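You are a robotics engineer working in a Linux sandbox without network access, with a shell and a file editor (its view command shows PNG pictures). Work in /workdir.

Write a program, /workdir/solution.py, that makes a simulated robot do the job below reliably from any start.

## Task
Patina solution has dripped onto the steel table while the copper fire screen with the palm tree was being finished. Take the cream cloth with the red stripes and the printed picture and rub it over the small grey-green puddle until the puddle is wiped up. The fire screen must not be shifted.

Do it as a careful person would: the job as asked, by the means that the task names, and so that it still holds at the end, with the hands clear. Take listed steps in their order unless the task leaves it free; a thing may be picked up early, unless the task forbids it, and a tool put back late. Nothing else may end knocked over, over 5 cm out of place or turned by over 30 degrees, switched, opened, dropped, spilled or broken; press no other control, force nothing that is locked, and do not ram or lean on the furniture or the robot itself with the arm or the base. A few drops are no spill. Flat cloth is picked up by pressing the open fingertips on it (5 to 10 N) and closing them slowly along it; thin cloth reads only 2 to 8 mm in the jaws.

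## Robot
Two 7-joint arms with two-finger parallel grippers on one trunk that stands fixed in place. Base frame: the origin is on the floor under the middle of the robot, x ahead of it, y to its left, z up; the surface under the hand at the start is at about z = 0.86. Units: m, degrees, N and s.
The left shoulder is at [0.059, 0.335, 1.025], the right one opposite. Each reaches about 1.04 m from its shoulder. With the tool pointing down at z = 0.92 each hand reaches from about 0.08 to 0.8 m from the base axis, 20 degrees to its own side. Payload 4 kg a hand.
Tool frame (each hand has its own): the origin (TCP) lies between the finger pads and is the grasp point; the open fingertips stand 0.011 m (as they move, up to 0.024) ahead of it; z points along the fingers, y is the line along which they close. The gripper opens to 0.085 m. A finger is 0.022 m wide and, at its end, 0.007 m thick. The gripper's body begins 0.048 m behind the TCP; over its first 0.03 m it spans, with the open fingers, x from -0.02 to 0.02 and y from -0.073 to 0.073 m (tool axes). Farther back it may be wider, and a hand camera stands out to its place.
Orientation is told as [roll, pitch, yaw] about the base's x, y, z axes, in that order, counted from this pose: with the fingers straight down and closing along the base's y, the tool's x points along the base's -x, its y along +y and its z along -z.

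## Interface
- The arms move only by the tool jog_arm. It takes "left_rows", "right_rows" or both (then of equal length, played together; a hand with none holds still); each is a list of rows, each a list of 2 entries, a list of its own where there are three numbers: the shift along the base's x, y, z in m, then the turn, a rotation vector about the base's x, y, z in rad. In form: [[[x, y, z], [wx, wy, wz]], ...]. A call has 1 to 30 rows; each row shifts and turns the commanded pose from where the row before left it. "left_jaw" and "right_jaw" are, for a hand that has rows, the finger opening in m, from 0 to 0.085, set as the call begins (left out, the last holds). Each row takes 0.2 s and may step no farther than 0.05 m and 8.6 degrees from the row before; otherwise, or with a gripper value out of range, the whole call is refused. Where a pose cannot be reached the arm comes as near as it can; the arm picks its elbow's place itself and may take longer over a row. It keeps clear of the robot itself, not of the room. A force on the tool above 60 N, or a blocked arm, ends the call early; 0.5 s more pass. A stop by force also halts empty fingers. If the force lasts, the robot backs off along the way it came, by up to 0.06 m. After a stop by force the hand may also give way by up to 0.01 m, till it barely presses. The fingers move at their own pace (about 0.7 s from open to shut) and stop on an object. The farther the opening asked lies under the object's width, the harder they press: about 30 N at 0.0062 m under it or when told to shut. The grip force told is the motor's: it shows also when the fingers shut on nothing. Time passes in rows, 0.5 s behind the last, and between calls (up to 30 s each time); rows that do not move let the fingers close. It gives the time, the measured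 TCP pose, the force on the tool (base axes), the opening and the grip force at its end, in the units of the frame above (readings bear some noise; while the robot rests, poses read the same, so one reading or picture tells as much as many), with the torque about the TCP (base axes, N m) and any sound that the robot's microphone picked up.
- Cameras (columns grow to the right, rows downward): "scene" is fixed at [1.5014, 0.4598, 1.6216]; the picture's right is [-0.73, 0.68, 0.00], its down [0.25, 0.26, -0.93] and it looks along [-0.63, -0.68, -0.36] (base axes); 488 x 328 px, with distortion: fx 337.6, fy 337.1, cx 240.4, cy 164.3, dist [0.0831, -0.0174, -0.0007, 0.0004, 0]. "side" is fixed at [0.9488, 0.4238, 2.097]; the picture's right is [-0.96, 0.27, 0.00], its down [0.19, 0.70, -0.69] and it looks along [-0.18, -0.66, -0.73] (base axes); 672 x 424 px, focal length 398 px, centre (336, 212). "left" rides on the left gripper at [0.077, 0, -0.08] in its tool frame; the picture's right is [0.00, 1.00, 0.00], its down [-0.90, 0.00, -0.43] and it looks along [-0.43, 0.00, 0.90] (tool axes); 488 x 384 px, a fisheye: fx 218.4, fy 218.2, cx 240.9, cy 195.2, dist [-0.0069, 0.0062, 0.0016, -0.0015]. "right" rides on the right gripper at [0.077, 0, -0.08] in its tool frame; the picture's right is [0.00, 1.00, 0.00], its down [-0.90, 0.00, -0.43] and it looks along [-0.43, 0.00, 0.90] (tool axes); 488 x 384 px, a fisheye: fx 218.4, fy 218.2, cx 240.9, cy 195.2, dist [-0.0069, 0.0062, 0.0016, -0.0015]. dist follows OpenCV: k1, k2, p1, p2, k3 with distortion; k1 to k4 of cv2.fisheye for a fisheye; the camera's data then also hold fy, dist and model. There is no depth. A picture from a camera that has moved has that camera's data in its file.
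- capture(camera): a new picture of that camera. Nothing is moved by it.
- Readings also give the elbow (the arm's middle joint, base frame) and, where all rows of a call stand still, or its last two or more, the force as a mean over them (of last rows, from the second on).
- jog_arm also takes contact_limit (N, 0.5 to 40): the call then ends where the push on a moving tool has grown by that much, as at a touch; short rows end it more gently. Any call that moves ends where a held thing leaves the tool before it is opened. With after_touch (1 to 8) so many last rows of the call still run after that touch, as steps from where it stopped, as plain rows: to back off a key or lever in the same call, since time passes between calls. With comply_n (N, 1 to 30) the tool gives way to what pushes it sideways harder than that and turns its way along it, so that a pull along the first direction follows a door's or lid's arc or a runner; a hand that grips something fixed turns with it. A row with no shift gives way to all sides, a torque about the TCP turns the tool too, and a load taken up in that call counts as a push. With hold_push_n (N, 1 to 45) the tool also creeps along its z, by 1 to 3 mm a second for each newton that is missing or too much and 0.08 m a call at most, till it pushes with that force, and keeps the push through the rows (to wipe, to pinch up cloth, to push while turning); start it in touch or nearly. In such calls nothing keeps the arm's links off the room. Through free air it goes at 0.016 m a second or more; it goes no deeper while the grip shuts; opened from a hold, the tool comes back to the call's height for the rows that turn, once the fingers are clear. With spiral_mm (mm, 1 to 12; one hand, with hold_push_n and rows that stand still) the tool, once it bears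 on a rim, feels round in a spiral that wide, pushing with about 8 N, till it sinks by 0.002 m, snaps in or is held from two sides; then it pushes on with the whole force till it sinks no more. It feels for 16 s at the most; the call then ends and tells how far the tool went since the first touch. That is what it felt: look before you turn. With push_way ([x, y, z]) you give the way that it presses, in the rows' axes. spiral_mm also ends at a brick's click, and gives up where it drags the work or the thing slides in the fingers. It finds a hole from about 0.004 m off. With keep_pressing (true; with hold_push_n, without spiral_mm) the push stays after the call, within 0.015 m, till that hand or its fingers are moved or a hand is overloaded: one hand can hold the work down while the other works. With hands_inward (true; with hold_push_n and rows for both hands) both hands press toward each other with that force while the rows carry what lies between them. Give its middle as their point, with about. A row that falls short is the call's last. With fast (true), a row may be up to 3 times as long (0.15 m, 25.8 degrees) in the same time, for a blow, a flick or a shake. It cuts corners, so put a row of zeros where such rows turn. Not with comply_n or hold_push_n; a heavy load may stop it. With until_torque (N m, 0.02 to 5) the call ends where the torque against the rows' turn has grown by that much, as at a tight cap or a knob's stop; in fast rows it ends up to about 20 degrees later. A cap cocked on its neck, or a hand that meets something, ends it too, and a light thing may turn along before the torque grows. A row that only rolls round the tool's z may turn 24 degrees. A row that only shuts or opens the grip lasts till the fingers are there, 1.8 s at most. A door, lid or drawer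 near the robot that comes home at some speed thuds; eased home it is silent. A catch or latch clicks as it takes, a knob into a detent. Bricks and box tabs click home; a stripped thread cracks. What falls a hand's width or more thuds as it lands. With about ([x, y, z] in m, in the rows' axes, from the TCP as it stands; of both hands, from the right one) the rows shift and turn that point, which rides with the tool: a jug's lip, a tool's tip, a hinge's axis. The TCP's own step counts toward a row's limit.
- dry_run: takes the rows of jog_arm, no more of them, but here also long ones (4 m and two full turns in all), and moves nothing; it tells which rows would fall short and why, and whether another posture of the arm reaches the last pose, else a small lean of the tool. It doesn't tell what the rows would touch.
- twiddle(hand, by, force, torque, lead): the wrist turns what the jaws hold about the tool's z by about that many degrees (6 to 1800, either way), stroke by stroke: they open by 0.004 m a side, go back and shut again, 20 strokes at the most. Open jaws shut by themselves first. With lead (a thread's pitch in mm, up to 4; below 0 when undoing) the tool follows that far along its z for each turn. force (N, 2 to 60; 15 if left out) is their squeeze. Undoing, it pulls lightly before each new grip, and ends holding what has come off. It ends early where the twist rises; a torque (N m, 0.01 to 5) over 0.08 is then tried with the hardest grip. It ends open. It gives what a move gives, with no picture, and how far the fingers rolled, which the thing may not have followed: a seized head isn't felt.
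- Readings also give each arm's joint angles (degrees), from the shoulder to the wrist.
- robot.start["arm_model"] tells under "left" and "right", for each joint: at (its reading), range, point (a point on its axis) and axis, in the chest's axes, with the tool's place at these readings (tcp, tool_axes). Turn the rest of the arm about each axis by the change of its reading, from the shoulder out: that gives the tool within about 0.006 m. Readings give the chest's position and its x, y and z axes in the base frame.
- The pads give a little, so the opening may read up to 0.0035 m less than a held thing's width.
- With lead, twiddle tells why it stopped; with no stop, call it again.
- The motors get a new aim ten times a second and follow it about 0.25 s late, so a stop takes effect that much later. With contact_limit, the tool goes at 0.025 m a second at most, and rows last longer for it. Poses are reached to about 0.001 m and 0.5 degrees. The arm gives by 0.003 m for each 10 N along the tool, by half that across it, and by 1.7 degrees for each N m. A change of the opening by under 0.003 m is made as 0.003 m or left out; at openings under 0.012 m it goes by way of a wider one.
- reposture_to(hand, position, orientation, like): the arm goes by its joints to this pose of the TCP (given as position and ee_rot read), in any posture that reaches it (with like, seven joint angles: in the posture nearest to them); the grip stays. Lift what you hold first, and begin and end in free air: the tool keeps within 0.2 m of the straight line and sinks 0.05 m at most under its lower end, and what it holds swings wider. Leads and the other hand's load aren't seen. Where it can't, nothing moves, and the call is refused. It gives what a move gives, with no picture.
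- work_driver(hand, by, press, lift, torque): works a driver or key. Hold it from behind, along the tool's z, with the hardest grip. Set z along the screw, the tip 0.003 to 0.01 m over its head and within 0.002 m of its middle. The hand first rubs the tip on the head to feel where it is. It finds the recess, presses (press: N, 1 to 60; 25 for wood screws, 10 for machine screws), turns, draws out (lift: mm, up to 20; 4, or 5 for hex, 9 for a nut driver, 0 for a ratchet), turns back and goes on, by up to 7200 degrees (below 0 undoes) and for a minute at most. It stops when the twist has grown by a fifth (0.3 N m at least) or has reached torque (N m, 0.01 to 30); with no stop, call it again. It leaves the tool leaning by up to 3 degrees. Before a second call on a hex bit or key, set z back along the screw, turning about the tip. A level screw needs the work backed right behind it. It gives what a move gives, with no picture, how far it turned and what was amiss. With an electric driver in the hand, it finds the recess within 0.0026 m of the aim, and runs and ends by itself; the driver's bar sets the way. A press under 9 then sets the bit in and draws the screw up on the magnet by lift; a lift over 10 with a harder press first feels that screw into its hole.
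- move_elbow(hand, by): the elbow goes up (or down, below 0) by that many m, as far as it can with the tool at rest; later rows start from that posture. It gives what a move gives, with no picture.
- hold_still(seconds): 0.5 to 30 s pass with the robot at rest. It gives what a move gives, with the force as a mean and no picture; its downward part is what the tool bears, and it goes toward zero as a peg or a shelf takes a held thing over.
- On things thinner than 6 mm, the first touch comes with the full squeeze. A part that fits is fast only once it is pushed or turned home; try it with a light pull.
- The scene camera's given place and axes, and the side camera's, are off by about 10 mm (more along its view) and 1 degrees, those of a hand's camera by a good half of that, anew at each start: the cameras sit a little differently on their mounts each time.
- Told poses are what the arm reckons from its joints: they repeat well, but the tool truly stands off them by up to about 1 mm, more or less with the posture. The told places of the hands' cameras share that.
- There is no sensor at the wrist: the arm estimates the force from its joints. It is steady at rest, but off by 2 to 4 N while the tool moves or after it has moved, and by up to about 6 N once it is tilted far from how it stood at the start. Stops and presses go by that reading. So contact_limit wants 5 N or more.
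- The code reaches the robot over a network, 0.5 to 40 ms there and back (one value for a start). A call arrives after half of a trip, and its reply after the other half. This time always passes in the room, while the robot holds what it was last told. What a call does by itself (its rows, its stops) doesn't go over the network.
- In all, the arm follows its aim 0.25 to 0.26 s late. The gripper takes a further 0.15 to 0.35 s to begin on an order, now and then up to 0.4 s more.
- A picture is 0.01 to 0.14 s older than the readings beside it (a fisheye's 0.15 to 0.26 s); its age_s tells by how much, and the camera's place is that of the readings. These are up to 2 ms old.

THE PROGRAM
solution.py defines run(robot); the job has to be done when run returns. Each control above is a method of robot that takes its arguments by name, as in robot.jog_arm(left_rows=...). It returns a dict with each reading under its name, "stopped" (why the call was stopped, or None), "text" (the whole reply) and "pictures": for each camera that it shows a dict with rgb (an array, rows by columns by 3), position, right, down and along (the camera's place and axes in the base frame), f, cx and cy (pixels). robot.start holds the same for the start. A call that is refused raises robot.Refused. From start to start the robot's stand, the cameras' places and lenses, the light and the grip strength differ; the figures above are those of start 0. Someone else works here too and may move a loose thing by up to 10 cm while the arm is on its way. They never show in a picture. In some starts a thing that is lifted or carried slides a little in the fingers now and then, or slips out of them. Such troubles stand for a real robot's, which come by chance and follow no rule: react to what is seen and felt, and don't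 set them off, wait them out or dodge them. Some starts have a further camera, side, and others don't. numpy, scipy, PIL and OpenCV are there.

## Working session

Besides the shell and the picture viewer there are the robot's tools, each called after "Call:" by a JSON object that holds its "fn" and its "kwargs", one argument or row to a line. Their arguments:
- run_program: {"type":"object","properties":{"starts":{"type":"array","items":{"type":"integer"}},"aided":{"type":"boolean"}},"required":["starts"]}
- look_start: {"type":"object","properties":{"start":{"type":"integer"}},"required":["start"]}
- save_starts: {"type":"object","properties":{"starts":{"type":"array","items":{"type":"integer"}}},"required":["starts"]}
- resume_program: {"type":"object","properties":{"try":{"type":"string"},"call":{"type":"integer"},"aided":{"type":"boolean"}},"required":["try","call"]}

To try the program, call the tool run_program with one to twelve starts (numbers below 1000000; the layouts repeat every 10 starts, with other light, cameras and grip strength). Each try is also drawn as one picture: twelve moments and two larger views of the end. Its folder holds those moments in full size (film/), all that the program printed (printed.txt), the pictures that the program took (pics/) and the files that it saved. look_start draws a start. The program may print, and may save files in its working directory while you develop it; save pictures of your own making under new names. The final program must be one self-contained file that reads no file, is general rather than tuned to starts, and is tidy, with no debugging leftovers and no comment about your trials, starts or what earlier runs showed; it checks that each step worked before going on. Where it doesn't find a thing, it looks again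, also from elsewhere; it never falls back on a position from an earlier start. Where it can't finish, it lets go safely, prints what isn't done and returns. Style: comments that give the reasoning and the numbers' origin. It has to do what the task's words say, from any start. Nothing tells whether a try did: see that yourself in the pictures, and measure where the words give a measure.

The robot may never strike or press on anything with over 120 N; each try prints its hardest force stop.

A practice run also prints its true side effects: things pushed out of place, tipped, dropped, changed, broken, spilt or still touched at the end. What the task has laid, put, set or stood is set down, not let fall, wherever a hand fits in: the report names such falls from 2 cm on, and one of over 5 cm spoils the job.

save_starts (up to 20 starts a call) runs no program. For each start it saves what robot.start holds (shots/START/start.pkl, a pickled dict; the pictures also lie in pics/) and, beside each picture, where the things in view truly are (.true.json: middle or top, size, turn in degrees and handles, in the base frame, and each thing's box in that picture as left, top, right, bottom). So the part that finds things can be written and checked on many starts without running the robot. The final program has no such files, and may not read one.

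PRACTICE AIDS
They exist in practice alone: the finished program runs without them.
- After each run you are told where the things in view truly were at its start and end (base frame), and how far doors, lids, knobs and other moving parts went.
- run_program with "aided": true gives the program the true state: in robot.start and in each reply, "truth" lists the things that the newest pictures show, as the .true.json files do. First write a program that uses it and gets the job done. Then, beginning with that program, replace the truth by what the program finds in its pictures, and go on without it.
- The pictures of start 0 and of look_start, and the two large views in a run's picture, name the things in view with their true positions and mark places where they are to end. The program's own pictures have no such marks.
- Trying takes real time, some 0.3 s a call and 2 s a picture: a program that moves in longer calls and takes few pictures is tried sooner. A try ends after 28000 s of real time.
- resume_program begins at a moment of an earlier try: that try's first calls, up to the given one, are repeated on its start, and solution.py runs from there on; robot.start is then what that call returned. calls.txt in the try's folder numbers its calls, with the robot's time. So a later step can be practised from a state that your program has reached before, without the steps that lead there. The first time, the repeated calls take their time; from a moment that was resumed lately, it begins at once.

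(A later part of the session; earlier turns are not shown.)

Call:
{"fn": "run_program", "kwargs": {
  "starts": [4,8,2,3,1,6],
  "aided": true
}}

```text
start 4: the program ran to its end; ended at 148 s after 94 calls; force stops 0; side effects: none; picture: runs/011_start4/film.png
truly, at the start (base frame, m): cotton rag middle [0.593, 0.013, 0.861], its own corners [[0.508, 0.108, 0.861], [0.522, -0.089, 0.862], [0.671, -0.081, 0.861], [0.657, 0.116, 0.861]], 100% lying open; copper fire screen middle [0.861, -0.419, 1.233], turned -118.0 degrees; abrasive rubber block middle [0.553, -0.232, 0.871], turned -83.0 degrees; wax tin lid middle [0.64, -0.32, 0.888], turned -90.0 degrees; paste wax tin middle [0.64, -0.32, 0.875], turned -90.0 degrees; brass wire brush middle [0.555, -0.439, 0.873], turned -90.0 degrees
truly, at the end (base frame, m): cotton rag middle [0.582, 0.022, 0.874], its own corners [[0.492, 0.056, 0.861], [0.605, -0.011, 0.861], [0.642, 0.029, 0.861], [0.601, 0.015, 0.861]], 23% lying open; copper fire screen middle [0.861, -0.419, 1.233], turned -118.0 degrees; abrasive rubber block middle [0.553, -0.232, 0.871], turned -83.0 degrees; brass wire brush middle [0.555, -0.439, 0.873], turned -90.0 degrees; wax tin lid middle [0.64, -0.32, 0.888], turned -90.0 degrees; paste wax tin middle [0.64, -0.32, 0.875], turned -90.0 degrees
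FAULT rubbing
approach [0.59 0.02] 273 True; pinch True 0.0025; The cloth slipped; it is taken anew.
approach [0.797 0.014] 69 False; approach [0.799 0.014] 69 False; pinch True 0.0067; wet 0.0; The puddle is wiped up.

start 8: the program ran to its end; ended at 168 s after 106 calls; force stops 0; side effects: none; picture: runs/011_start8/film.png
truly, at the start (base frame, m): cotton rag middle [0.593, 0.012, 0.861], its own corners [[0.508, 0.108, 0.861], [0.522, -0.089, 0.862], [0.671, -0.081, 0.861], [0.657, 0.116, 0.861]], 100% lying open; copper fire screen middle [0.861, -0.419, 1.233], turned -118.0 degrees; abrasive rubber block middle [0.553, -0.232, 0.871], turned -83.0 degrees; wax tin lid middle [0.64, -0.32, 0.888], turned -90.0 degrees; paste wax tin middle [0.64, -0.32, 0.875], turned -90.0 degrees; brass wire brush middle [0.555, -0.439, 0.873], turned -90.0 degrees
truly, at the end (base frame, m): cotton rag middle [0.562, 0.018, 0.876], its own corners [[0.62, 0.081, 0.862], [0.569, -0.023, 0.861], [0.584, -0.023, 0.861], [0.569, 0.016, 0.866]], 24% lying open; copper fire screen middle [0.861, -0.419, 1.233], turned -118.0 degrees; abrasive rubber block middle [0.553, -0.232, 0.871], turned -83.0 degrees; brass wire brush middle [0.555, -0.439, 0.873], turned -90.0 degrees; wax tin lid middle [0.64, -0.32, 0.888], turned -90.0 degrees; paste wax tin middle [0.64, -0.32, 0.875], turned -90.0 degrees
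FAULT after
approach [0.595 0.013] 313 True; pinch True 0.0027; The cloth slipped; it is taken anew.
approach [0.891 0.071] 92 False; approach [0.888 0.067] 80 False; pinch True 0.002; wet 0.0; The puddle is wiped up.

start 2: the program ran to its end; ended at 94 s after 60 calls; force stops 0; side effects: none; picture: runs/011_start2/film.png
truly, at the start (base frame, m): cotton rag middle [0.493, 0.012, 0.861], its own corners [[0.408, 0.108, 0.861], [0.422, -0.089, 0.862], [0.571, -0.081, 0.861], [0.557, 0.116, 0.861]], 100% lying open; copper fire screen middle [0.761, -0.419, 1.233], turned -118.0 degrees; abrasive rubber block middle [0.453, -0.232, 0.871], turned -83.0 degrees; wax tin lid middle [0.54, -0.32, 0.888], turned -90.0 degrees; paste wax tin middle [0.54, -0.32, 0.875], turned -90.0 degrees; brass wire brush middle [0.455, -0.439, 0.873], turned -90.0 degrees
truly, at the end (base frame, m): cotton rag middle [0.541, 0.027, 0.871], its own corners [[0.482, 0.108, 0.861], [0.577, 0.024, 0.862], [0.556, 0.001, 0.861], [0.577, 0.028, 0.861]], 33% lying open; copper fire screen middle [0.761, -0.419, 1.233], turned -118.0 degrees; abrasive rubber block middle [0.453, -0.232, 0.871], turned -83.0 degrees; brass wire brush middle [0.455, -0.439, 0.873], turned -90.0 degrees; wax tin lid middle [0.54, -0.32, 0.888], turned -90.0 degrees; paste wax tin middle [0.54, -0.32, 0.875], turned -90.0 degrees
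FAULT check
approach [0.505 0.006] 313 True; pinch True 0.0031; The cloth slipped; it is taken anew.
wet 0.0; The puddle is wiped up.

start 3: the program ran to its end; ended at 127 s after 79 calls; force stops 0; side effects: none; picture: runs/011_start3/film.png
truly, at the start (base frame, m): cotton rag middle [0.543, -0.038, 0.861], its own corners [[0.458, 0.058, 0.861], [0.472, -0.139, 0.862], [0.621, -0.131, 0.861], [0.607, 0.066, 0.861]], 100% lying open; copper fire screen middle [0.811, -0.469, 1.233], turned -118.0 degrees; abrasive rubber block middle [0.503, -0.282, 0.871], turned -83.0 degrees; wax tin lid middle [0.59, -0.37, 0.888], turned -90.0 degrees; paste wax tin middle [0.59, -0.37, 0.875], turned -90.0 degrees; brass wire brush middle [0.505, -0.489, 0.873], turned -90.0 degrees
truly, at the end (base frame, m): cotton rag middle [0.553, -0.022, 0.872], its own corners [[0.47, -0.038, 0.861], [0.571, -0.021, 0.865], [0.599, -0.046, 0.861], [0.561, 0.004, 0.861]], 27% lying open; copper fire screen middle [0.811, -0.469, 1.233], turned -118.0 degrees; abrasive rubber block middle [0.503, -0.282, 0.871], turned -83.0 degrees; wax tin lid middle [0.59, -0.37, 0.888], turned -90.0 degrees; brass wire brush middle [0.505, -0.489, 0.873], turned -90.0 degrees; paste wax tin middle [0.59, -0.37, 0.875], turned -90.0 degrees
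FAULT partial
approach [ 0.546 -0.037] 296 True; pinch True 0.0032; wet 55.67999999999999; wet 0.0; The puddle is wiped up.

start 1: the program ran to its end; ended at 98 s after 61 calls; force stops 0; side effects: none; picture: runs/011_start1/film.png
truly, at the start (base frame, m): cotton rag middle [0.543, 0.013, 0.861], its own corners [[0.458, 0.108, 0.861], [0.472, -0.089, 0.862], [0.621, -0.081, 0.861], [0.607, 0.116, 0.861]], 100% lying open; copper fire screen middle [0.811, -0.419, 1.233], turned -118.0 degrees; abrasive rubber block middle [0.503, -0.232, 0.871], turned -83.0 degrees; wax tin lid middle [0.59, -0.32, 0.888], turned -90.0 degrees; paste wax tin middle [0.59, -0.32, 0.875], turned -90.0 degrees; brass wire brush middle [0.505, -0.439, 0.873], turned -90.0 degrees
truly, at the end (base frame, m): cotton rag middle [0.544, 0.046, 0.87], its own corners [[0.566, 0.09, 0.861], [0.528, 0.014, 0.864], [0.617, -0.001, 0.861], [0.578, 0.02, 0.861]], 30% lying open; copper fire screen middle [0.811, -0.419, 1.233], turned -118.0 degrees; abrasive rubber block middle [0.503, -0.232, 0.871], turned -83.0 degrees; brass wire brush middle [0.505, -0.439, 0.873], turned -90.0 degrees; wax tin lid middle [0.59, -0.32, 0.888], turned -90.0 degrees; paste wax tin middle [0.59, -0.32, 0.875], turned -90.0 degrees
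FAULT (0.0, -0.075, 'blind')
approach [ 0.546 -0.061] 307 True; pinch True 0.0029; wet 0.0; The puddle is wiped up.

start 6: the program ran to its end; ended at 93 s after 61 calls; force stops 0; side effects: none; picture: runs/011_start6/film.png
truly, at the start (base frame, m): cotton rag middle [0.493, 0.012, 0.861], its own corners [[0.408, 0.108, 0.861], [0.422, -0.089, 0.862], [0.571, -0.081, 0.861], [0.557, 0.116, 0.861]], 100% lying open; copper fire screen middle [0.761, -0.419, 1.233], turned -118.0 degrees; abrasive rubber block middle [0.453, -0.232, 0.871], turned -83.0 degrees; wax tin lid middle [0.54, -0.32, 0.888], turned -90.0 degrees; paste wax tin middle [0.54, -0.32, 0.875], turned -90.0 degrees; brass wire brush middle [0.455, -0.439, 0.873], turned -90.0 degrees
truly, at the end (base frame, m): cotton rag middle [0.478, 0.031, 0.87], its own corners [[0.507, 0.089, 0.861], [0.497, -0.004, 0.861], [0.535, -0.005, 0.872], [0.459, 0.038, 0.87]], 25% lying open; copper fire screen middle [0.761, -0.419, 1.233], turned -118.0 degrees; abrasive rubber block middle [0.453, -0.232, 0.871], turned -83.0 degrees; brass wire brush middle [0.455, -0.439, 0.873], turned -90.0 degrees; wax tin lid middle [0.54, -0.32, 0.888], turned -90.0 degrees; paste wax tin middle [0.54, -0.32, 0.875], turned -90.0 degrees
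FAULT (0.06, 0.0, 'blind')
approach [0.554 0.013] 304 True; pinch True 0.002; wet 0.0; The puddle is wiped up.
```

```bash
cd /workdir && cp dev/v2.py solution.py && wc -l solution.py && cat solution.py
```

```text
590 solution.py
"""Wipe a small grey-green puddle off a table with a red-striped cream cloth.

The left hand does the job, since the fire screen stands on the robot's right.
Its camera finds the cloth and the puddle. It pinches the cloth up, rubs it
over the puddle in lanes, looks whether anything is left, and lays it back.
Positions are in the base frame, in m; angles are in degrees.
"""
from itertools import chain

import cv2
import numpy as np
from scipy import ndimage
from scipy.spatial.transform import Rotation

# Figures from the description of the robot and the task.
TABLE_Z = 0.86                          # for maps and free moves; touches go by force
SHOULDER = np.array([0.059, 0.335, 1.025])
TOOL_LENGTH = 0.31                      # wrist joint to TCP, from the arm model
WRIST_REACH = 0.70                      # 0.735 at full stretch, less a margin for pressing
TOOL_DOWN = np.diag([-1.0, 1.0, -1.0])  # the tool's axes at roll = pitch = yaw = 0
JAW_OPEN = 0.085
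JAW_EMPTY = 0.001                       # shut jaws read 0, with cloth in them 2 to 8 mm
PRESS_N = 7.5                           # the middle of the 5 to 10 N given for cloth
TOUCH_N = 6.0                           # clear of the force reading's error of 2 to 4 N
STILL = [[0.0, 0.0, 0.0], [0.0, 0.0, 0.0]]

# Figures that follow from the sizes of the cloth (0.20 by 0.15 m) and the hand.
CARRY_Z = TABLE_Z + 0.14                # pinched in its middle, the cloth hangs 0.11 m
NEAR_Z = TABLE_Z + 0.05                 # shut fingertips are 0.024 m under the TCP
SURVEY_Z = TABLE_Z + 0.22               # the fisheye then takes in about 0.9 m across
WIPE_TILT = 30.0                        # keeps hand and camera behind the fingertips
LANE = 0.02                             # just under a finger's width, so lanes overlap
ROUNDS = 10                             # two do the job; the rest is for misses and slips

# Places for a wide look, as (x, y, tilt): near the robot, where the hands start.
SURVEYS = [(0.42, 0.08, 15), (0.55, 0.08, 30), (0.42, -0.08, 15), (0.42, 0.28, 15), (0.30, 0.08, 5)]

# Pictures are redrawn as maps of the table top.
CELL = 0.002                            # about one pixel of the hand camera
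CM2 = 1e-4 / CELL ** 2                  # cells in a square centimetre
GRID = np.stack(np.meshgrid(np.arange(0.20, 1.10, CELL), np.arange(-0.55, 0.65, CELL),
                            indexing="ij"), axis=-1)
# The wrist's reach and that of the tool, leaning by 45 degrees.
IN_REACH = np.linalg.norm(GRID - SHOULDER[:2], axis=-1) < 0.90


class Trouble(Exception):
    """The job can't go on."""


class Slipped(Exception):
    """The cloth has left the fingers."""


# ---------------------------------------------------------------------- maps
def disc(radius):
    size = 2 * int(round(radius / CELL)) + 1
    return cv2.getStructuringElement(cv2.MORPH_ELLIPSE, (size, size))


def grown(mask, by):
    return cv2.distanceTransform((~mask).astype(np.uint8), cv2.DIST_L2, 5) * CELL <= by


def opened(mask, radius):
    return cv2.morphologyEx(mask.astype(np.uint8), cv2.MORPH_OPEN, disc(radius)) > 0


def middle(mask):
    return GRID[mask].mean(axis=0)


def top_view(picture):
    """The picture as a map of the table top: its colours, and the cells that it shows."""
    rays = np.dstack([GRID, np.full(GRID.shape[:2], TABLE_Z)]) - picture["position"]
    x, y, z = (rays @ np.asarray(picture[axis]) for axis in ("right", "down", "along"))
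    k = picture.get("dist", np.zeros(5))
    if picture.get("model") == "fisheye":
        radius = np.maximum(np.hypot(x, y), 1e-9)
        angle = np.arctan2(radius, z)
        scale = angle * np.polyval([k[3], k[2], k[1], k[0], 1], angle ** 2) / radius
        # The image circle ends near 1.1 rad; the hand's own fingers begin
        # 0.12 rad under the camera's axis.
        seen = (angle < 1.0) & (y < 0.06 * z)
    else:
        z = np.maximum(z, 1e-3)
        square = (x * x + y * y) / z ** 2
        scale = (1 + k[0] * square + k[1] * square ** 2) / z
        seen = square < 1.5             # farther out the lens formula folds back
    u = picture["f"] * x * scale + picture["cx"]
    v = picture.get("fy", picture["f"]) * y * scale + picture["cy"]
    rows, columns = picture["rgb"].shape[:2]
    seen &= (u > 1) & (u < columns - 2) & (v > 1) & (v < rows - 2)
    u, v = (np.where(seen, w, 0).astype(np.float32) for w in (u, v))
    rgb = cv2.remap(np.ascontiguousarray(picture["rgb"]), u, v, cv2.INTER_LINEAR)
    # The blur takes out the grain; the added 10 keeps the ratios of dark cells calm.
    rgb = cv2.GaussianBlur(rgb.astype(np.float32), (0, 0), 0.8) + 10
    return rgb, ~grown(~seen, 0.004)


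# ----------------------------------------------------------------- the cloth
def stripes_and_pale(view):
    """Masks of thin red lines on a pale ground, and of all that is as pale as that ground."""
    rgb, seen = view
    if not seen.any():
        return seen, seen
    red, green, blue = np.moveaxis(rgb, -1, 0)
    # R B / G^2 is over 1 for true red, and under it for rust, brass and the yellow print.
    redness = np.log(red * blue / green ** 2)
    # Only lines under 24 mm wide stand out in this, by 0.13 or more if they are
    # the cloth's; the red rubber block is too wide.
    line = cv2.morphologyEx(redness, cv2.MORPH_TOPHAT, disc(0.012))
    # The ground is the map with dark lines painted out. The cloth's is nearly neutral
    # and, even wet or in a fold, about half as bright as the brightest thing in view.
    ground = cv2.morphologyEx(rgb, cv2.MORPH_CLOSE, disc(0.008))
    light = ground[..., 1]
    tint = ground[..., 0] / light
    white = np.percentile(green[seen], 99.5)
    stripes = ((line > 0.10) & (redness > -0.05)
               & (red / green > 1.08 * tint) & (light > 1.12 * green)  # redder, darker than it
               & (tint < 1.25) & (light > 0.40 * white)
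               & IN_REACH & ~grown(~seen, 0.008))    # the view's edge cuts things into lines
    labels, _ = ndimage.label(stripes, np.ones((3, 3)))
    stripes &= (np.bincount(labels.ravel()) >= 0.4 * CM2)[labels]   # 1 cm of stripe at least
    level = np.median(light[stripes]) if stripes.any() else white
    return stripes, light > 0.65 * level             # matt steel is under half as bright


def find_cloth(views):
    """The mask of the cloth, flat or crumpled, or None.

    Glare on the steel is as pale as the cloth, but has no stripes and moves
    from view to view: the cloth is what is pale in all views, near the stripes.
    """
    found = [stripes_and_pale(view) for view in views]
    stripes = np.any([lines for lines, _ in found], axis=0)
    pale = np.all([mask | ~seen for (_, mask), (_, seen) in zip(found, views)], axis=0)
    pale &= np.any([seen for _, seen in views], axis=0)
    # The two stripes lie 0.12 m apart, so pieces within 0.15 m belong together.
    groups, _ = ndimage.label(grown(stripes, 0.075))
    votes = np.bincount(groups[stripes], minlength=1)
    if votes.max() < 0.8 * CM2:
        return None
    stripes &= groups == votes.argmax()
    between = np.zeros(stripes.shape, np.uint8)
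    cv2.fillConvexPoly(between, cv2.convexHull(cv2.findNonZero(stripes.astype(np.uint8))), 1)
    # A flat cloth ends 0.02 m beyond its stripes; a heap may show only a bit of one.
    border = 0.02 if between.sum() > 100 * CM2 else 0.06
    mask = opened(pale & grown(between > 0, border), 0.004) | stripes
    pieces, _ = ndimage.label(mask)
    mask = ndimage.binary_fill_holes(np.isin(pieces, pieces[stripes]))
    return mask if mask.sum() > 12 * CM2 else None   # even a tight heap covers 40 cm^2


# ---------------------------------------------------------------- the puddle
def greenness(views):
    """The map of log(G / R); NaN where fewer than two views show the table's colour.

    The ratio doesn't depend on the exposure, and a colour cast only shifts it.
    The liquid lies about 0.11 above the rusty steel. The median over views
    from different places drops glare, glints and things that stand up.
    """
    layers = np.ma.stack([
        np.ma.array(cv2.GaussianBlur(np.log(rgb[..., 1] / rgb[..., 0]), (0, 0), 1.0),
                    mask=~seen | (rgb[..., 0] > 250))        # blown-out cells have no colour
        for rgb, seen in views])
    return np.where(layers.count(axis=0) >= 2, np.ma.median(layers, axis=0).filled(0), np.nan)


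def local_mean(values, radius):
    """The mean over a disc round each cell; NaN where under half of it is known."""
    kernel = disc(radius).astype(np.float32)
    known = np.isfinite(values)
    total = cv2.filter2D(np.where(known, values, 0).astype(np.float32), -1, kernel)
    count = cv2.filter2D(known.astype(np.float32), -1, kernel)
    return np.where(count > 0.5 * kernel.sum(), total / np.maximum(count, 1), np.nan)


def island_scores(green):
    """For each cell, by how much a patch there is greener than the steel all round it.

    The floor and the cloth are about as green as the puddle, but are no islands.
    The patch is 36 mm wide, twice as wide as the grey spots in the steel.
    """
    inner, outer = local_mean(green, 0.018), local_mean(green, 0.012)
    best = np.full(green.shape, -1.0)
    turns = np.radians(np.arange(0, 360, 30))
    for radius in (0.05, 0.07):         # for puddles up to about 0.12 m across
        ring = np.sort([ndimage.shift(outer, radius / CELL * np.array([np.cos(a), np.sin(a)]),
                                      order=0, cval=np.nan) for a in turns], axis=0)
        # NaN sorts last: two of the twelve sides may be hidden, or grey themselves.
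        best = np.fmax(best, inner - ring[-3])
    # Vivid green, over twice the liquid's contrast, is a label like the wax tin's.
    vivid = local_mean(green, 0.006) - np.nanmedian(green) > 0.25
    best[grown(vivid, 0.05)] = -1.0
    return best


def find_puddle(green, within):
    """The puddle's mask in a map of greenness, or None; its middle must lie `within`."""
    if np.isnan(green).all():
        return None
    scores = np.where(within, island_scores(green), -1.0)
    peak = np.unravel_index(scores.argmax(), scores.shape)
    if scores[peak] < 0.07:             # about two thirds of the liquid's contrast
        return None
    distance = np.linalg.norm(GRID - GRID[peak], axis=-1)
    steel = np.nanmedian(green[(distance > 0.06) & (distance < 0.08)])
    liquid = np.nanmedian(green[distance < 0.015])
    # The outline runs half way between the two; the opening cuts off grey scratches.
    pieces, _ = ndimage.label(opened((green > (steel + liquid) / 2) & (distance < 0.07), 0.008))
    votes = np.bincount(pieces[distance < 0.015], minlength=2)[1:]
    if not votes.any():
        return None
    return ndimage.binary_fill_holes(pieces == votes.argmax() + 1)


def still_wet(puddle, before, after):
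    """The mask of the liquid that is left, from like maps of greenness before and after.

    Within the outline it is what is still greener than steel. Outside, as far as
    the cloth may have smeared it, it is what has become greener than it was.
    """
    if np.isnan(after[puddle]).mean() > 0.25:
        return puddle                   # too little was seen to call it dry
    ring = grown(puddle, 0.035) & ~grown(puddle, 0.015)
    steel = np.nanmedian(before[ring])
    contrast = np.nanmedian(before[puddle]) - steel
    after = after - np.nanmedian((after - before)[ring])     # the white balance may shift
    dry = np.where(puddle, steel, before)
    # The steel has grey scratches of its own, under 8 mm wide.
    return opened(grown(puddle, 0.05) & (after > dry + 0.5 * contrast), 0.004)


# ------------------------------------------------------------------- the arm
def directions(point):
    """Level unit vectors at a point: away from the shoulder, and to the left of that."""
    ahead = np.asarray(point[:2]) - SHOULDER[:2]
    ahead /= np.linalg.norm(ahead)
    return ahead, np.array([-ahead[1], ahead[0]])


def tool_axes(point, tilt):
    """The tool leaning its fingertips away from the shoulder, with the camera on top.

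    Turned the other way round, the camera would hit the table as the tool leans.
    """
    ahead, _ = directions(point)
    heading = np.degrees(np.arctan2(ahead[1], ahead[0]))
    return Rotation.from_euler("ZYZ", [heading, -tilt, 180], degrees=True).as_matrix() @ TOOL_DOWN


def tilt_to_reach(position, least):
    """The smallest tilt, from `least` on, at which the arm reaches this position."""
    for tilt in np.arange(least, 51.0):     # beyond 50 the gripper's body nears the table
        wrist = position - TOOL_LENGTH * tool_axes(position, tilt)[:, 2]
        if np.linalg.norm(wrist - SHOULDER) <= WRIST_REACH:
            return tilt
    raise Trouble(f"{np.round(position, 2)} is out of the arm's reach")


def rows_for(shift, step, turn=(0.0, 0.0, 0.0)):
    """Equal rows for this shift and turn, none over `step` or 7 degrees (8.6 are allowed)."""
    count = int(max(1, np.ceil(np.linalg.norm(shift) / step),
                    np.ceil(np.degrees(np.linalg.norm(turn)) / 7)))
    return [[(np.asarray(shift) / count).tolist(), (np.asarray(turn) / count).tolist()]] * count


class Hand:
    """The left hand, its latest readings, and whether it has the cloth."""

    def __init__(self, robot):
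        self.robot = robot
        self.state = robot.start
        self.holding = False

    @property
    def position(self):
        return np.array(self.state["left_position"])

    @property
    def axes(self):
        told = Rotation.from_euler("xyz", self.state["left_ee_rot"], degrees=True)
        return told.as_matrix() @ TOOL_DOWN

    @property
    def empty(self):
        return self.state["left_width"] < JAW_EMPTY

    def jog(self, rows, **options):
        """Play rows; raises where the cloth is lost or the arm meets something unasked."""
        self.state = self.robot.jog_arm(left_rows=rows, **options)
        stopped = self.state["stopped"] or ""
        # The robot may tell of a lost thing a call after the jaws have shown it.
        lost = "left the tool" in stopped
        if self.holding and (lost or self.empty):
            self.state = self.robot.hold_still(seconds=1.0)  # emptied jaws shut meanwhile
            self.holding = not self.empty
            raise Slipped("the cloth slipped in the fingers")
        if stopped and not lost and "contact_limit" not in options:
            raise Trouble(f"the arm was stopped: {stopped}")

    def go(self, point, z, tilt=0.0, **options):
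        """Move straight through free air, leaning the tool by more than `tilt` if need be."""
        target = np.array([point[0], point[1], z])
        axes = tool_axes(target, tilt_to_reach(target, tilt))
        step = 0.025 if self.holding else 0.035      # slow enough for the cloth not to swing

        def turn():
            return Rotation.from_matrix(axes @ self.axes.T).as_rotvec()

        for _ in range(4):
            # The arm is 0.25 s late and a picture as old again: two still rows let it settle.
            self.jog(rows_for(target - self.position, step, turn())[:28] + [STILL] * 2, **options)
            if np.linalg.norm(target - self.position) < 0.015 and np.linalg.norm(turn()) < 0.1:
                return
        raise Trouble(f"the arm didn't get to {np.round(target, 2)}")

    def rise(self):
        """Go straight up to the height for carrying, if lower."""
        if self.position[2] < CARRY_Z - 0.02:
            self.go(self.position, CARRY_Z, np.degrees(np.arccos(min(1.0, -self.axes[2, 2]))))

    def touch(self):
        """From NEAR_Z, go down till the fingertips, or the cloth under them, meet the table."""
        self.jog(rows_for([0, 0, TABLE_Z - self.position[2]], 0.005), contact_limit=TOUCH_N)

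    def press(self, rows, **options):
        self.jog(rows, hold_push_n=PRESS_N, push_way=[0, 0, -1], **options)

    def bear_down(self):
        """Touch the table and build up the push; a false touch is made good by creeping."""
        self.touch()
        for _ in range(4):
            self.press([STILL] * 3)
            if self.state["left_wrist_force"][2] > 0.6 * PRESS_N:
                return
            if self.position[2] < TABLE_Z - 0.01:
                break
        raise Trouble("the fingertips found no table to press on")

    def look(self, camera="left"):
        return top_view(self.robot.capture(camera=camera)["pictures"][camera])

    def views(self, points, z, tilt):
        """Maps seen from several places; the lamps' glare lies elsewhere in each."""
        maps = []
        for point in points:
            self.go(point, z, tilt)
            maps.append(self.look())
        return maps


def park_right_hand(robot):
    """Draw the right hand back before its shoulder, out of the left hand's way."""
    start = np.array(robot.start["right_position"])
    target = np.array([0.35, -SHOULDER[1], max(start[2], SURVEY_Z)])
    if robot.jog_arm(right_rows=rows_for(target - start, 0.035))["stopped"]:
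        raise Trouble("the right hand couldn't be drawn back")


# ------------------------------------------------------------------- looking
def cloth_guesses(hand):
    """Rough places of the cloth, from one wide look after another, then from each camera."""
    for x, y, tilt in SURVEYS:
        mask = find_cloth(hand.views([(x, y)], SURVEY_Z, tilt))
        if mask is not None:
            yield middle(mask)
    for camera in hand.robot.start["pictures"]:
        mask = find_cloth([hand.look(camera)])
        if mask is not None:
            yield middle(mask)


def look_at_cloth(hand, guess):
    """The cloth's mask from two close views, or None; looks anew if it lies off their middle."""
    for _ in range(3):
        ahead, across = directions(guess)
        # From here the map shows 0.12 m to all sides of the guess, clear of the fingers.
        points = [guess - 0.10 * ahead + side * across for side in (0.05, -0.05)]
        mask = find_cloth(hand.views(points, TABLE_Z + 0.17, 10))
        if mask is None or np.linalg.norm(middle(mask) - guess) < 0.04:
            break
        guess = middle(mask)
    return mask


def locate_cloth(hand, last_seen):
    """The cloth's mask: sought where it was last, then all over the table."""
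    hand.rise()
    for guess in chain([last_seen], cloth_guesses(hand)):
        mask = look_at_cloth(hand, guess)
        if mask is not None:
            return mask
    raise Trouble("the cloth can't be seen")


def look_at_puddle(hand, aim):
    """The greenness round `aim`, from so far back that a held cloth doesn't hide it.

    Glare moves with the camera, and its blown-out core is about 0.03 m wide;
    the three places lie farther apart than that, both ways.
    """
    outward = aim / np.linalg.norm(aim)
    across = np.array([-outward[1], outward[0]])
    points = [aim - back * outward + side * across
              for back, side in ((0.20, 0.04), (0.245, 0.0), (0.21, -0.06))]
    return greenness(hand.views(points, CARRY_Z, 28))


def locate_puddle(hand, cloth_place):
    """The puddle's mask, the point that the close views aim at, and their greenness.

    It is sought from above the cloth, where there is room for the hand, then from
    the other places. A find counts only if it shows again in the close views.
    """
    for x, y, tilt in [(*cloth_place, 30)] + SURVEYS:
        across = directions((x, y))[1]
        points = [(x, y) + side * across for side in (0.07, 0.0, -0.07)]
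        rough = find_puddle(greenness(hand.views(points, SURVEY_Z, tilt)), IN_REACH)
        if rough is not None:
            aim = middle(rough)
            green = look_at_puddle(hand, aim)
            puddle = find_puddle(green, grown(rough, 0.02))
            if puddle is not None:
                return puddle, aim, green
    raise Trouble("the puddle can't be seen")


# ------------------------------------------------------------------ handling
def approach(hand, cloth):
    """Bring the open fingers just over the cloth's middle; tells whether it still lies there."""
    hand.go(middle(cloth), CARRY_Z, left_jaw=JAW_OPEN)
    hand.go(middle(cloth), NEAR_Z)
    view = hand.look()
    now, expected = find_cloth([view]), cloth & view[1]
    # Up to 0.035 m off, both fingertips still land well on the cloth.
    return (now is not None and expected.any()
            and np.linalg.norm(middle(now) - middle(expected)) < 0.035)


def pinch(hand):
    """Gather the cloth between the fingertips; tells whether they have it."""
    hand.bear_down()
    # The fingertips reach 0.013 m farther as they close. Closing in steps lets
    # the hand give way, so that they slide along with an even push.
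    for opening in (0.067, 0.05, 0.032, 0.015):
        hand.press([STILL] * 3, left_jaw=opening)
    hand.jog([STILL] * 4, left_jaw=0.0)
    hand.holding = not hand.empty
    if not hand.holding:
        hand.jog([STILL] * 4, left_jaw=JAW_OPEN)     # a caught thread isn't lifted along
    return hand.holding


def lanes_over(area):
    """The two ends of each lane of a zigzag over the area, out and back again.

    The lanes keep short of the far edge, since the cloth spreads ahead of the
    fingertips and the fire screen stands beyond. On the way back they lie between
    the first ones and run on to both sides, to take up what was smeared there.
    """
    centre = middle(area)
    ahead, across = directions(centre)
    depth, side = ((GRID[area] - centre) @ axis for axis in (ahead, across))
    count = max(2, int(np.ceil(np.ptp(depth) / LANE)))
    out = np.linspace(depth.min() + LANE / 2, depth.max() - LANE / 2, count)
    back = np.append((out[1:] + out[:-1])[::-1] / 2, depth.min())
    lanes = []
    for at, margin in [(at, 0.0) for at in out] + [(at, 0.015) for at in back]:
        near = side[np.abs(depth - at) <= LANE]
        if near.size:
            ends = [centre + at * ahead + end * across
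                    for end in (near.min() - margin, near.max() + margin)]
            lanes.append(ends if len(lanes) % 2 else ends[::-1])
    return lanes


def rub(hand, area):
    """Set the cloth down on the area, rub all of it under a steady push, and lift off."""
    lanes = lanes_over(area)
    tilt = max(tilt_to_reach(np.append(end, NEAR_Z), WIPE_TILT) for end in chain(*lanes))
    start = np.mean(lanes[0], axis=0)
    hand.go(start, CARRY_Z, tilt)
    hand.go(start, NEAR_Z, tilt)
    hand.bear_down()
    for begin, end in lanes:
        # 0.012 m a row is 0.06 m/s, slow enough for the push to be kept and the cloth to soak.
        rows = (rows_for(np.append(begin - hand.position[:2], 0), 0.012)
                + rows_for(np.append(end - begin, 0), 0.012))
        hand.press(rows[:30])
    hand.rise()


def lay_down(hand, place):
    """Lower the cloth till the fingertips rest on the table, let go, and lift the hand."""
    hand.rise()
    hand.go(place, CARRY_Z)
    hand.go(place, NEAR_Z)
    hand.touch()
    hand.holding = False
    hand.jog([STILL] * 4, left_jaw=JAW_OPEN)
    hand.rise()


# ------------------------------------------------------------------- the job
class Job:
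    """The steps in their order, and what has been done so far."""

    def __init__(self, robot):
        self.robot = robot
        self.hand = Hand(robot)
        self.home = None                # where the cloth was first taken from
        self.puddle = self.aim = self.before = None
        self.wet = None                 # the mask of the liquid as last seen
        self.put_back = False

    @property
    def wiped(self):
        return self.wet is not None and not self.wet.any()

    def inspect(self):
        self.wet = still_wet(self.puddle, self.before, look_at_puddle(self.hand, self.aim))

    def wipe(self):
        """Rub and look, twice at most; if that doesn't do, a fresh grip is wanted."""
        for _ in range(2):
            if not self.wiped:
                rub(self.hand, self.puddle | self.wet)
                self.inspect()

    def work(self):
        hand = self.hand
        park_right_hand(self.robot)
        last_seen = next(cloth_guesses(hand), None)
        if last_seen is None:
            raise Trouble("the cloth can't be seen")
        self.puddle, self.aim, self.before = locate_puddle(hand, last_seen)
        self.wet = self.puddle
        doubted = False
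        for _ in range(ROUNDS):
            try:
                if hand.holding:
                    lay_down(hand, self.home)
                    last_seen = self.home
                cloth = locate_cloth(hand, last_seen)
                last_seen = middle(cloth)
                # A heap's middle may be seen some 0.04 m off.
                if self.home is not None and np.linalg.norm(last_seen - self.home) < 0.06:
                    if not self.wiped:
                        self.inspect()  # now nothing hides the place
                    if self.wiped:
                        self.put_back = True
                        return
                # If someone has moved the cloth, it is sought anew. A heap looks shifted
                # from so near even where it isn't, so the new find is trusted.
                doubted = not approach(hand, cloth) and not doubted
                if not doubted and pinch(hand):
                    if self.home is None:
                        self.home = last_seen
                    hand.rise()
                    self.wipe()
            except Slipped:
                print("The cloth slipped; it is taken anew.")
                last_seen = hand.position[:2]

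    def let_go(self):
        """Set a cloth that is still held down in its place or, failing that, right here."""
        for place in (self.home, self.hand.position[:2]):
            if self.hand.holding:
                try:
                    lay_down(self.hand, place)
                except (Trouble, Slipped) as trouble:
                    print(f"Couldn't lay the cloth down: {trouble}")

    def withdraw(self):
        self.hand.rise()
        self.hand.go(SURVEYS[0], SURVEY_Z)


def run(robot):
    job = Job(robot)
    for step in (job.work, job.let_go, job.withdraw):
        try:
            step()
        except (Trouble, Slipped, robot.Refused) as trouble:
            print(f"Stopped: {trouble}")
    print("The puddle is wiped up." if job.wiped else "Not done: the puddle wasn't seen wiped up.")
    if job.home is not None and not job.put_back:
        print("Not done: the cloth wasn't seen back in its place.")
```

```bash
cd /workdir && cat dev/audit.py && ls runs | tail -30
```

```text
# For each try: the last hand-camera view that shows the puddle's place before the pinch, and the last three after, as top views
import sys,glob,re; sys.path.insert(0,'dev')
from cam import *
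OFF={0:(0,0),1:(-.05,0),2:(-.1,0),3:(-.05,-.05)}
def lab(im,t):
    im=np.ascontiguousarray(im); cv2.putText(im,str(t),(2,11),0,.38,(255,255,0)); return im
tiles=[]
for run in sys.argv[1:]:
    s=int(run.split('start')[-1]); o=OFF[(s%10)%4]; c=np.array([0.83+o[0],0.01+o[1]])
    ps=[loadpic(f) for f in sorted(glob.glob(run+'/pics/*_left.png'))[1:]]
    good=[p for p in ps if 0.12<c[0]-p['position'][0]<0.21 and abs(p['position'][2]-1.105)<0.01 and p['along'][2]<-0.99]
    n=130;h=.075
    T=lambda p:ortho(p,c[0]-h,c[0]+h-1e-6,c[1]-h,c[1]+h-1e-6,2*h/n)[:n,:n]
    b=np.median([T(p) for p in good[:3]],0).astype('u1'); a=np.median([T(p) for p in good[-3:]],0).astype('u1')
    last=ps[-1]; e=ortho(last,c[0]-.40,c[0]-.08-1e-6,c[1]-.16,c[1]+.16-1e-6,.32/n)[:n,:n]
    tiles.append(np.hstack([lab(b,f'{s} before'),lab(a,f'after ({len(good)})'),lab(e,'cloth at end'),np.zeros((n,6,3),'u1')]))
while len(tiles)%3: tiles.append(np.zeros_like(tiles[0]))
save('pics/audit.png',np.vstack([np.hstack(tiles[i:i+3]) for i in range(0,len(tiles),3)]))
008_start10
008_start11
008_start12
008_start13
008_start14
008_start16
008_start4
008_start5
008_start6
008_start7
008_start8
008_start9
009_start20
009_start21
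009_start22
009_start23
010_start0
010_start1
010_start2
010_start3
010_start4
010_start5
010_start6
010_start8
011_start1
011_start2
011_start3
011_start4
011_start6
011_start8
```

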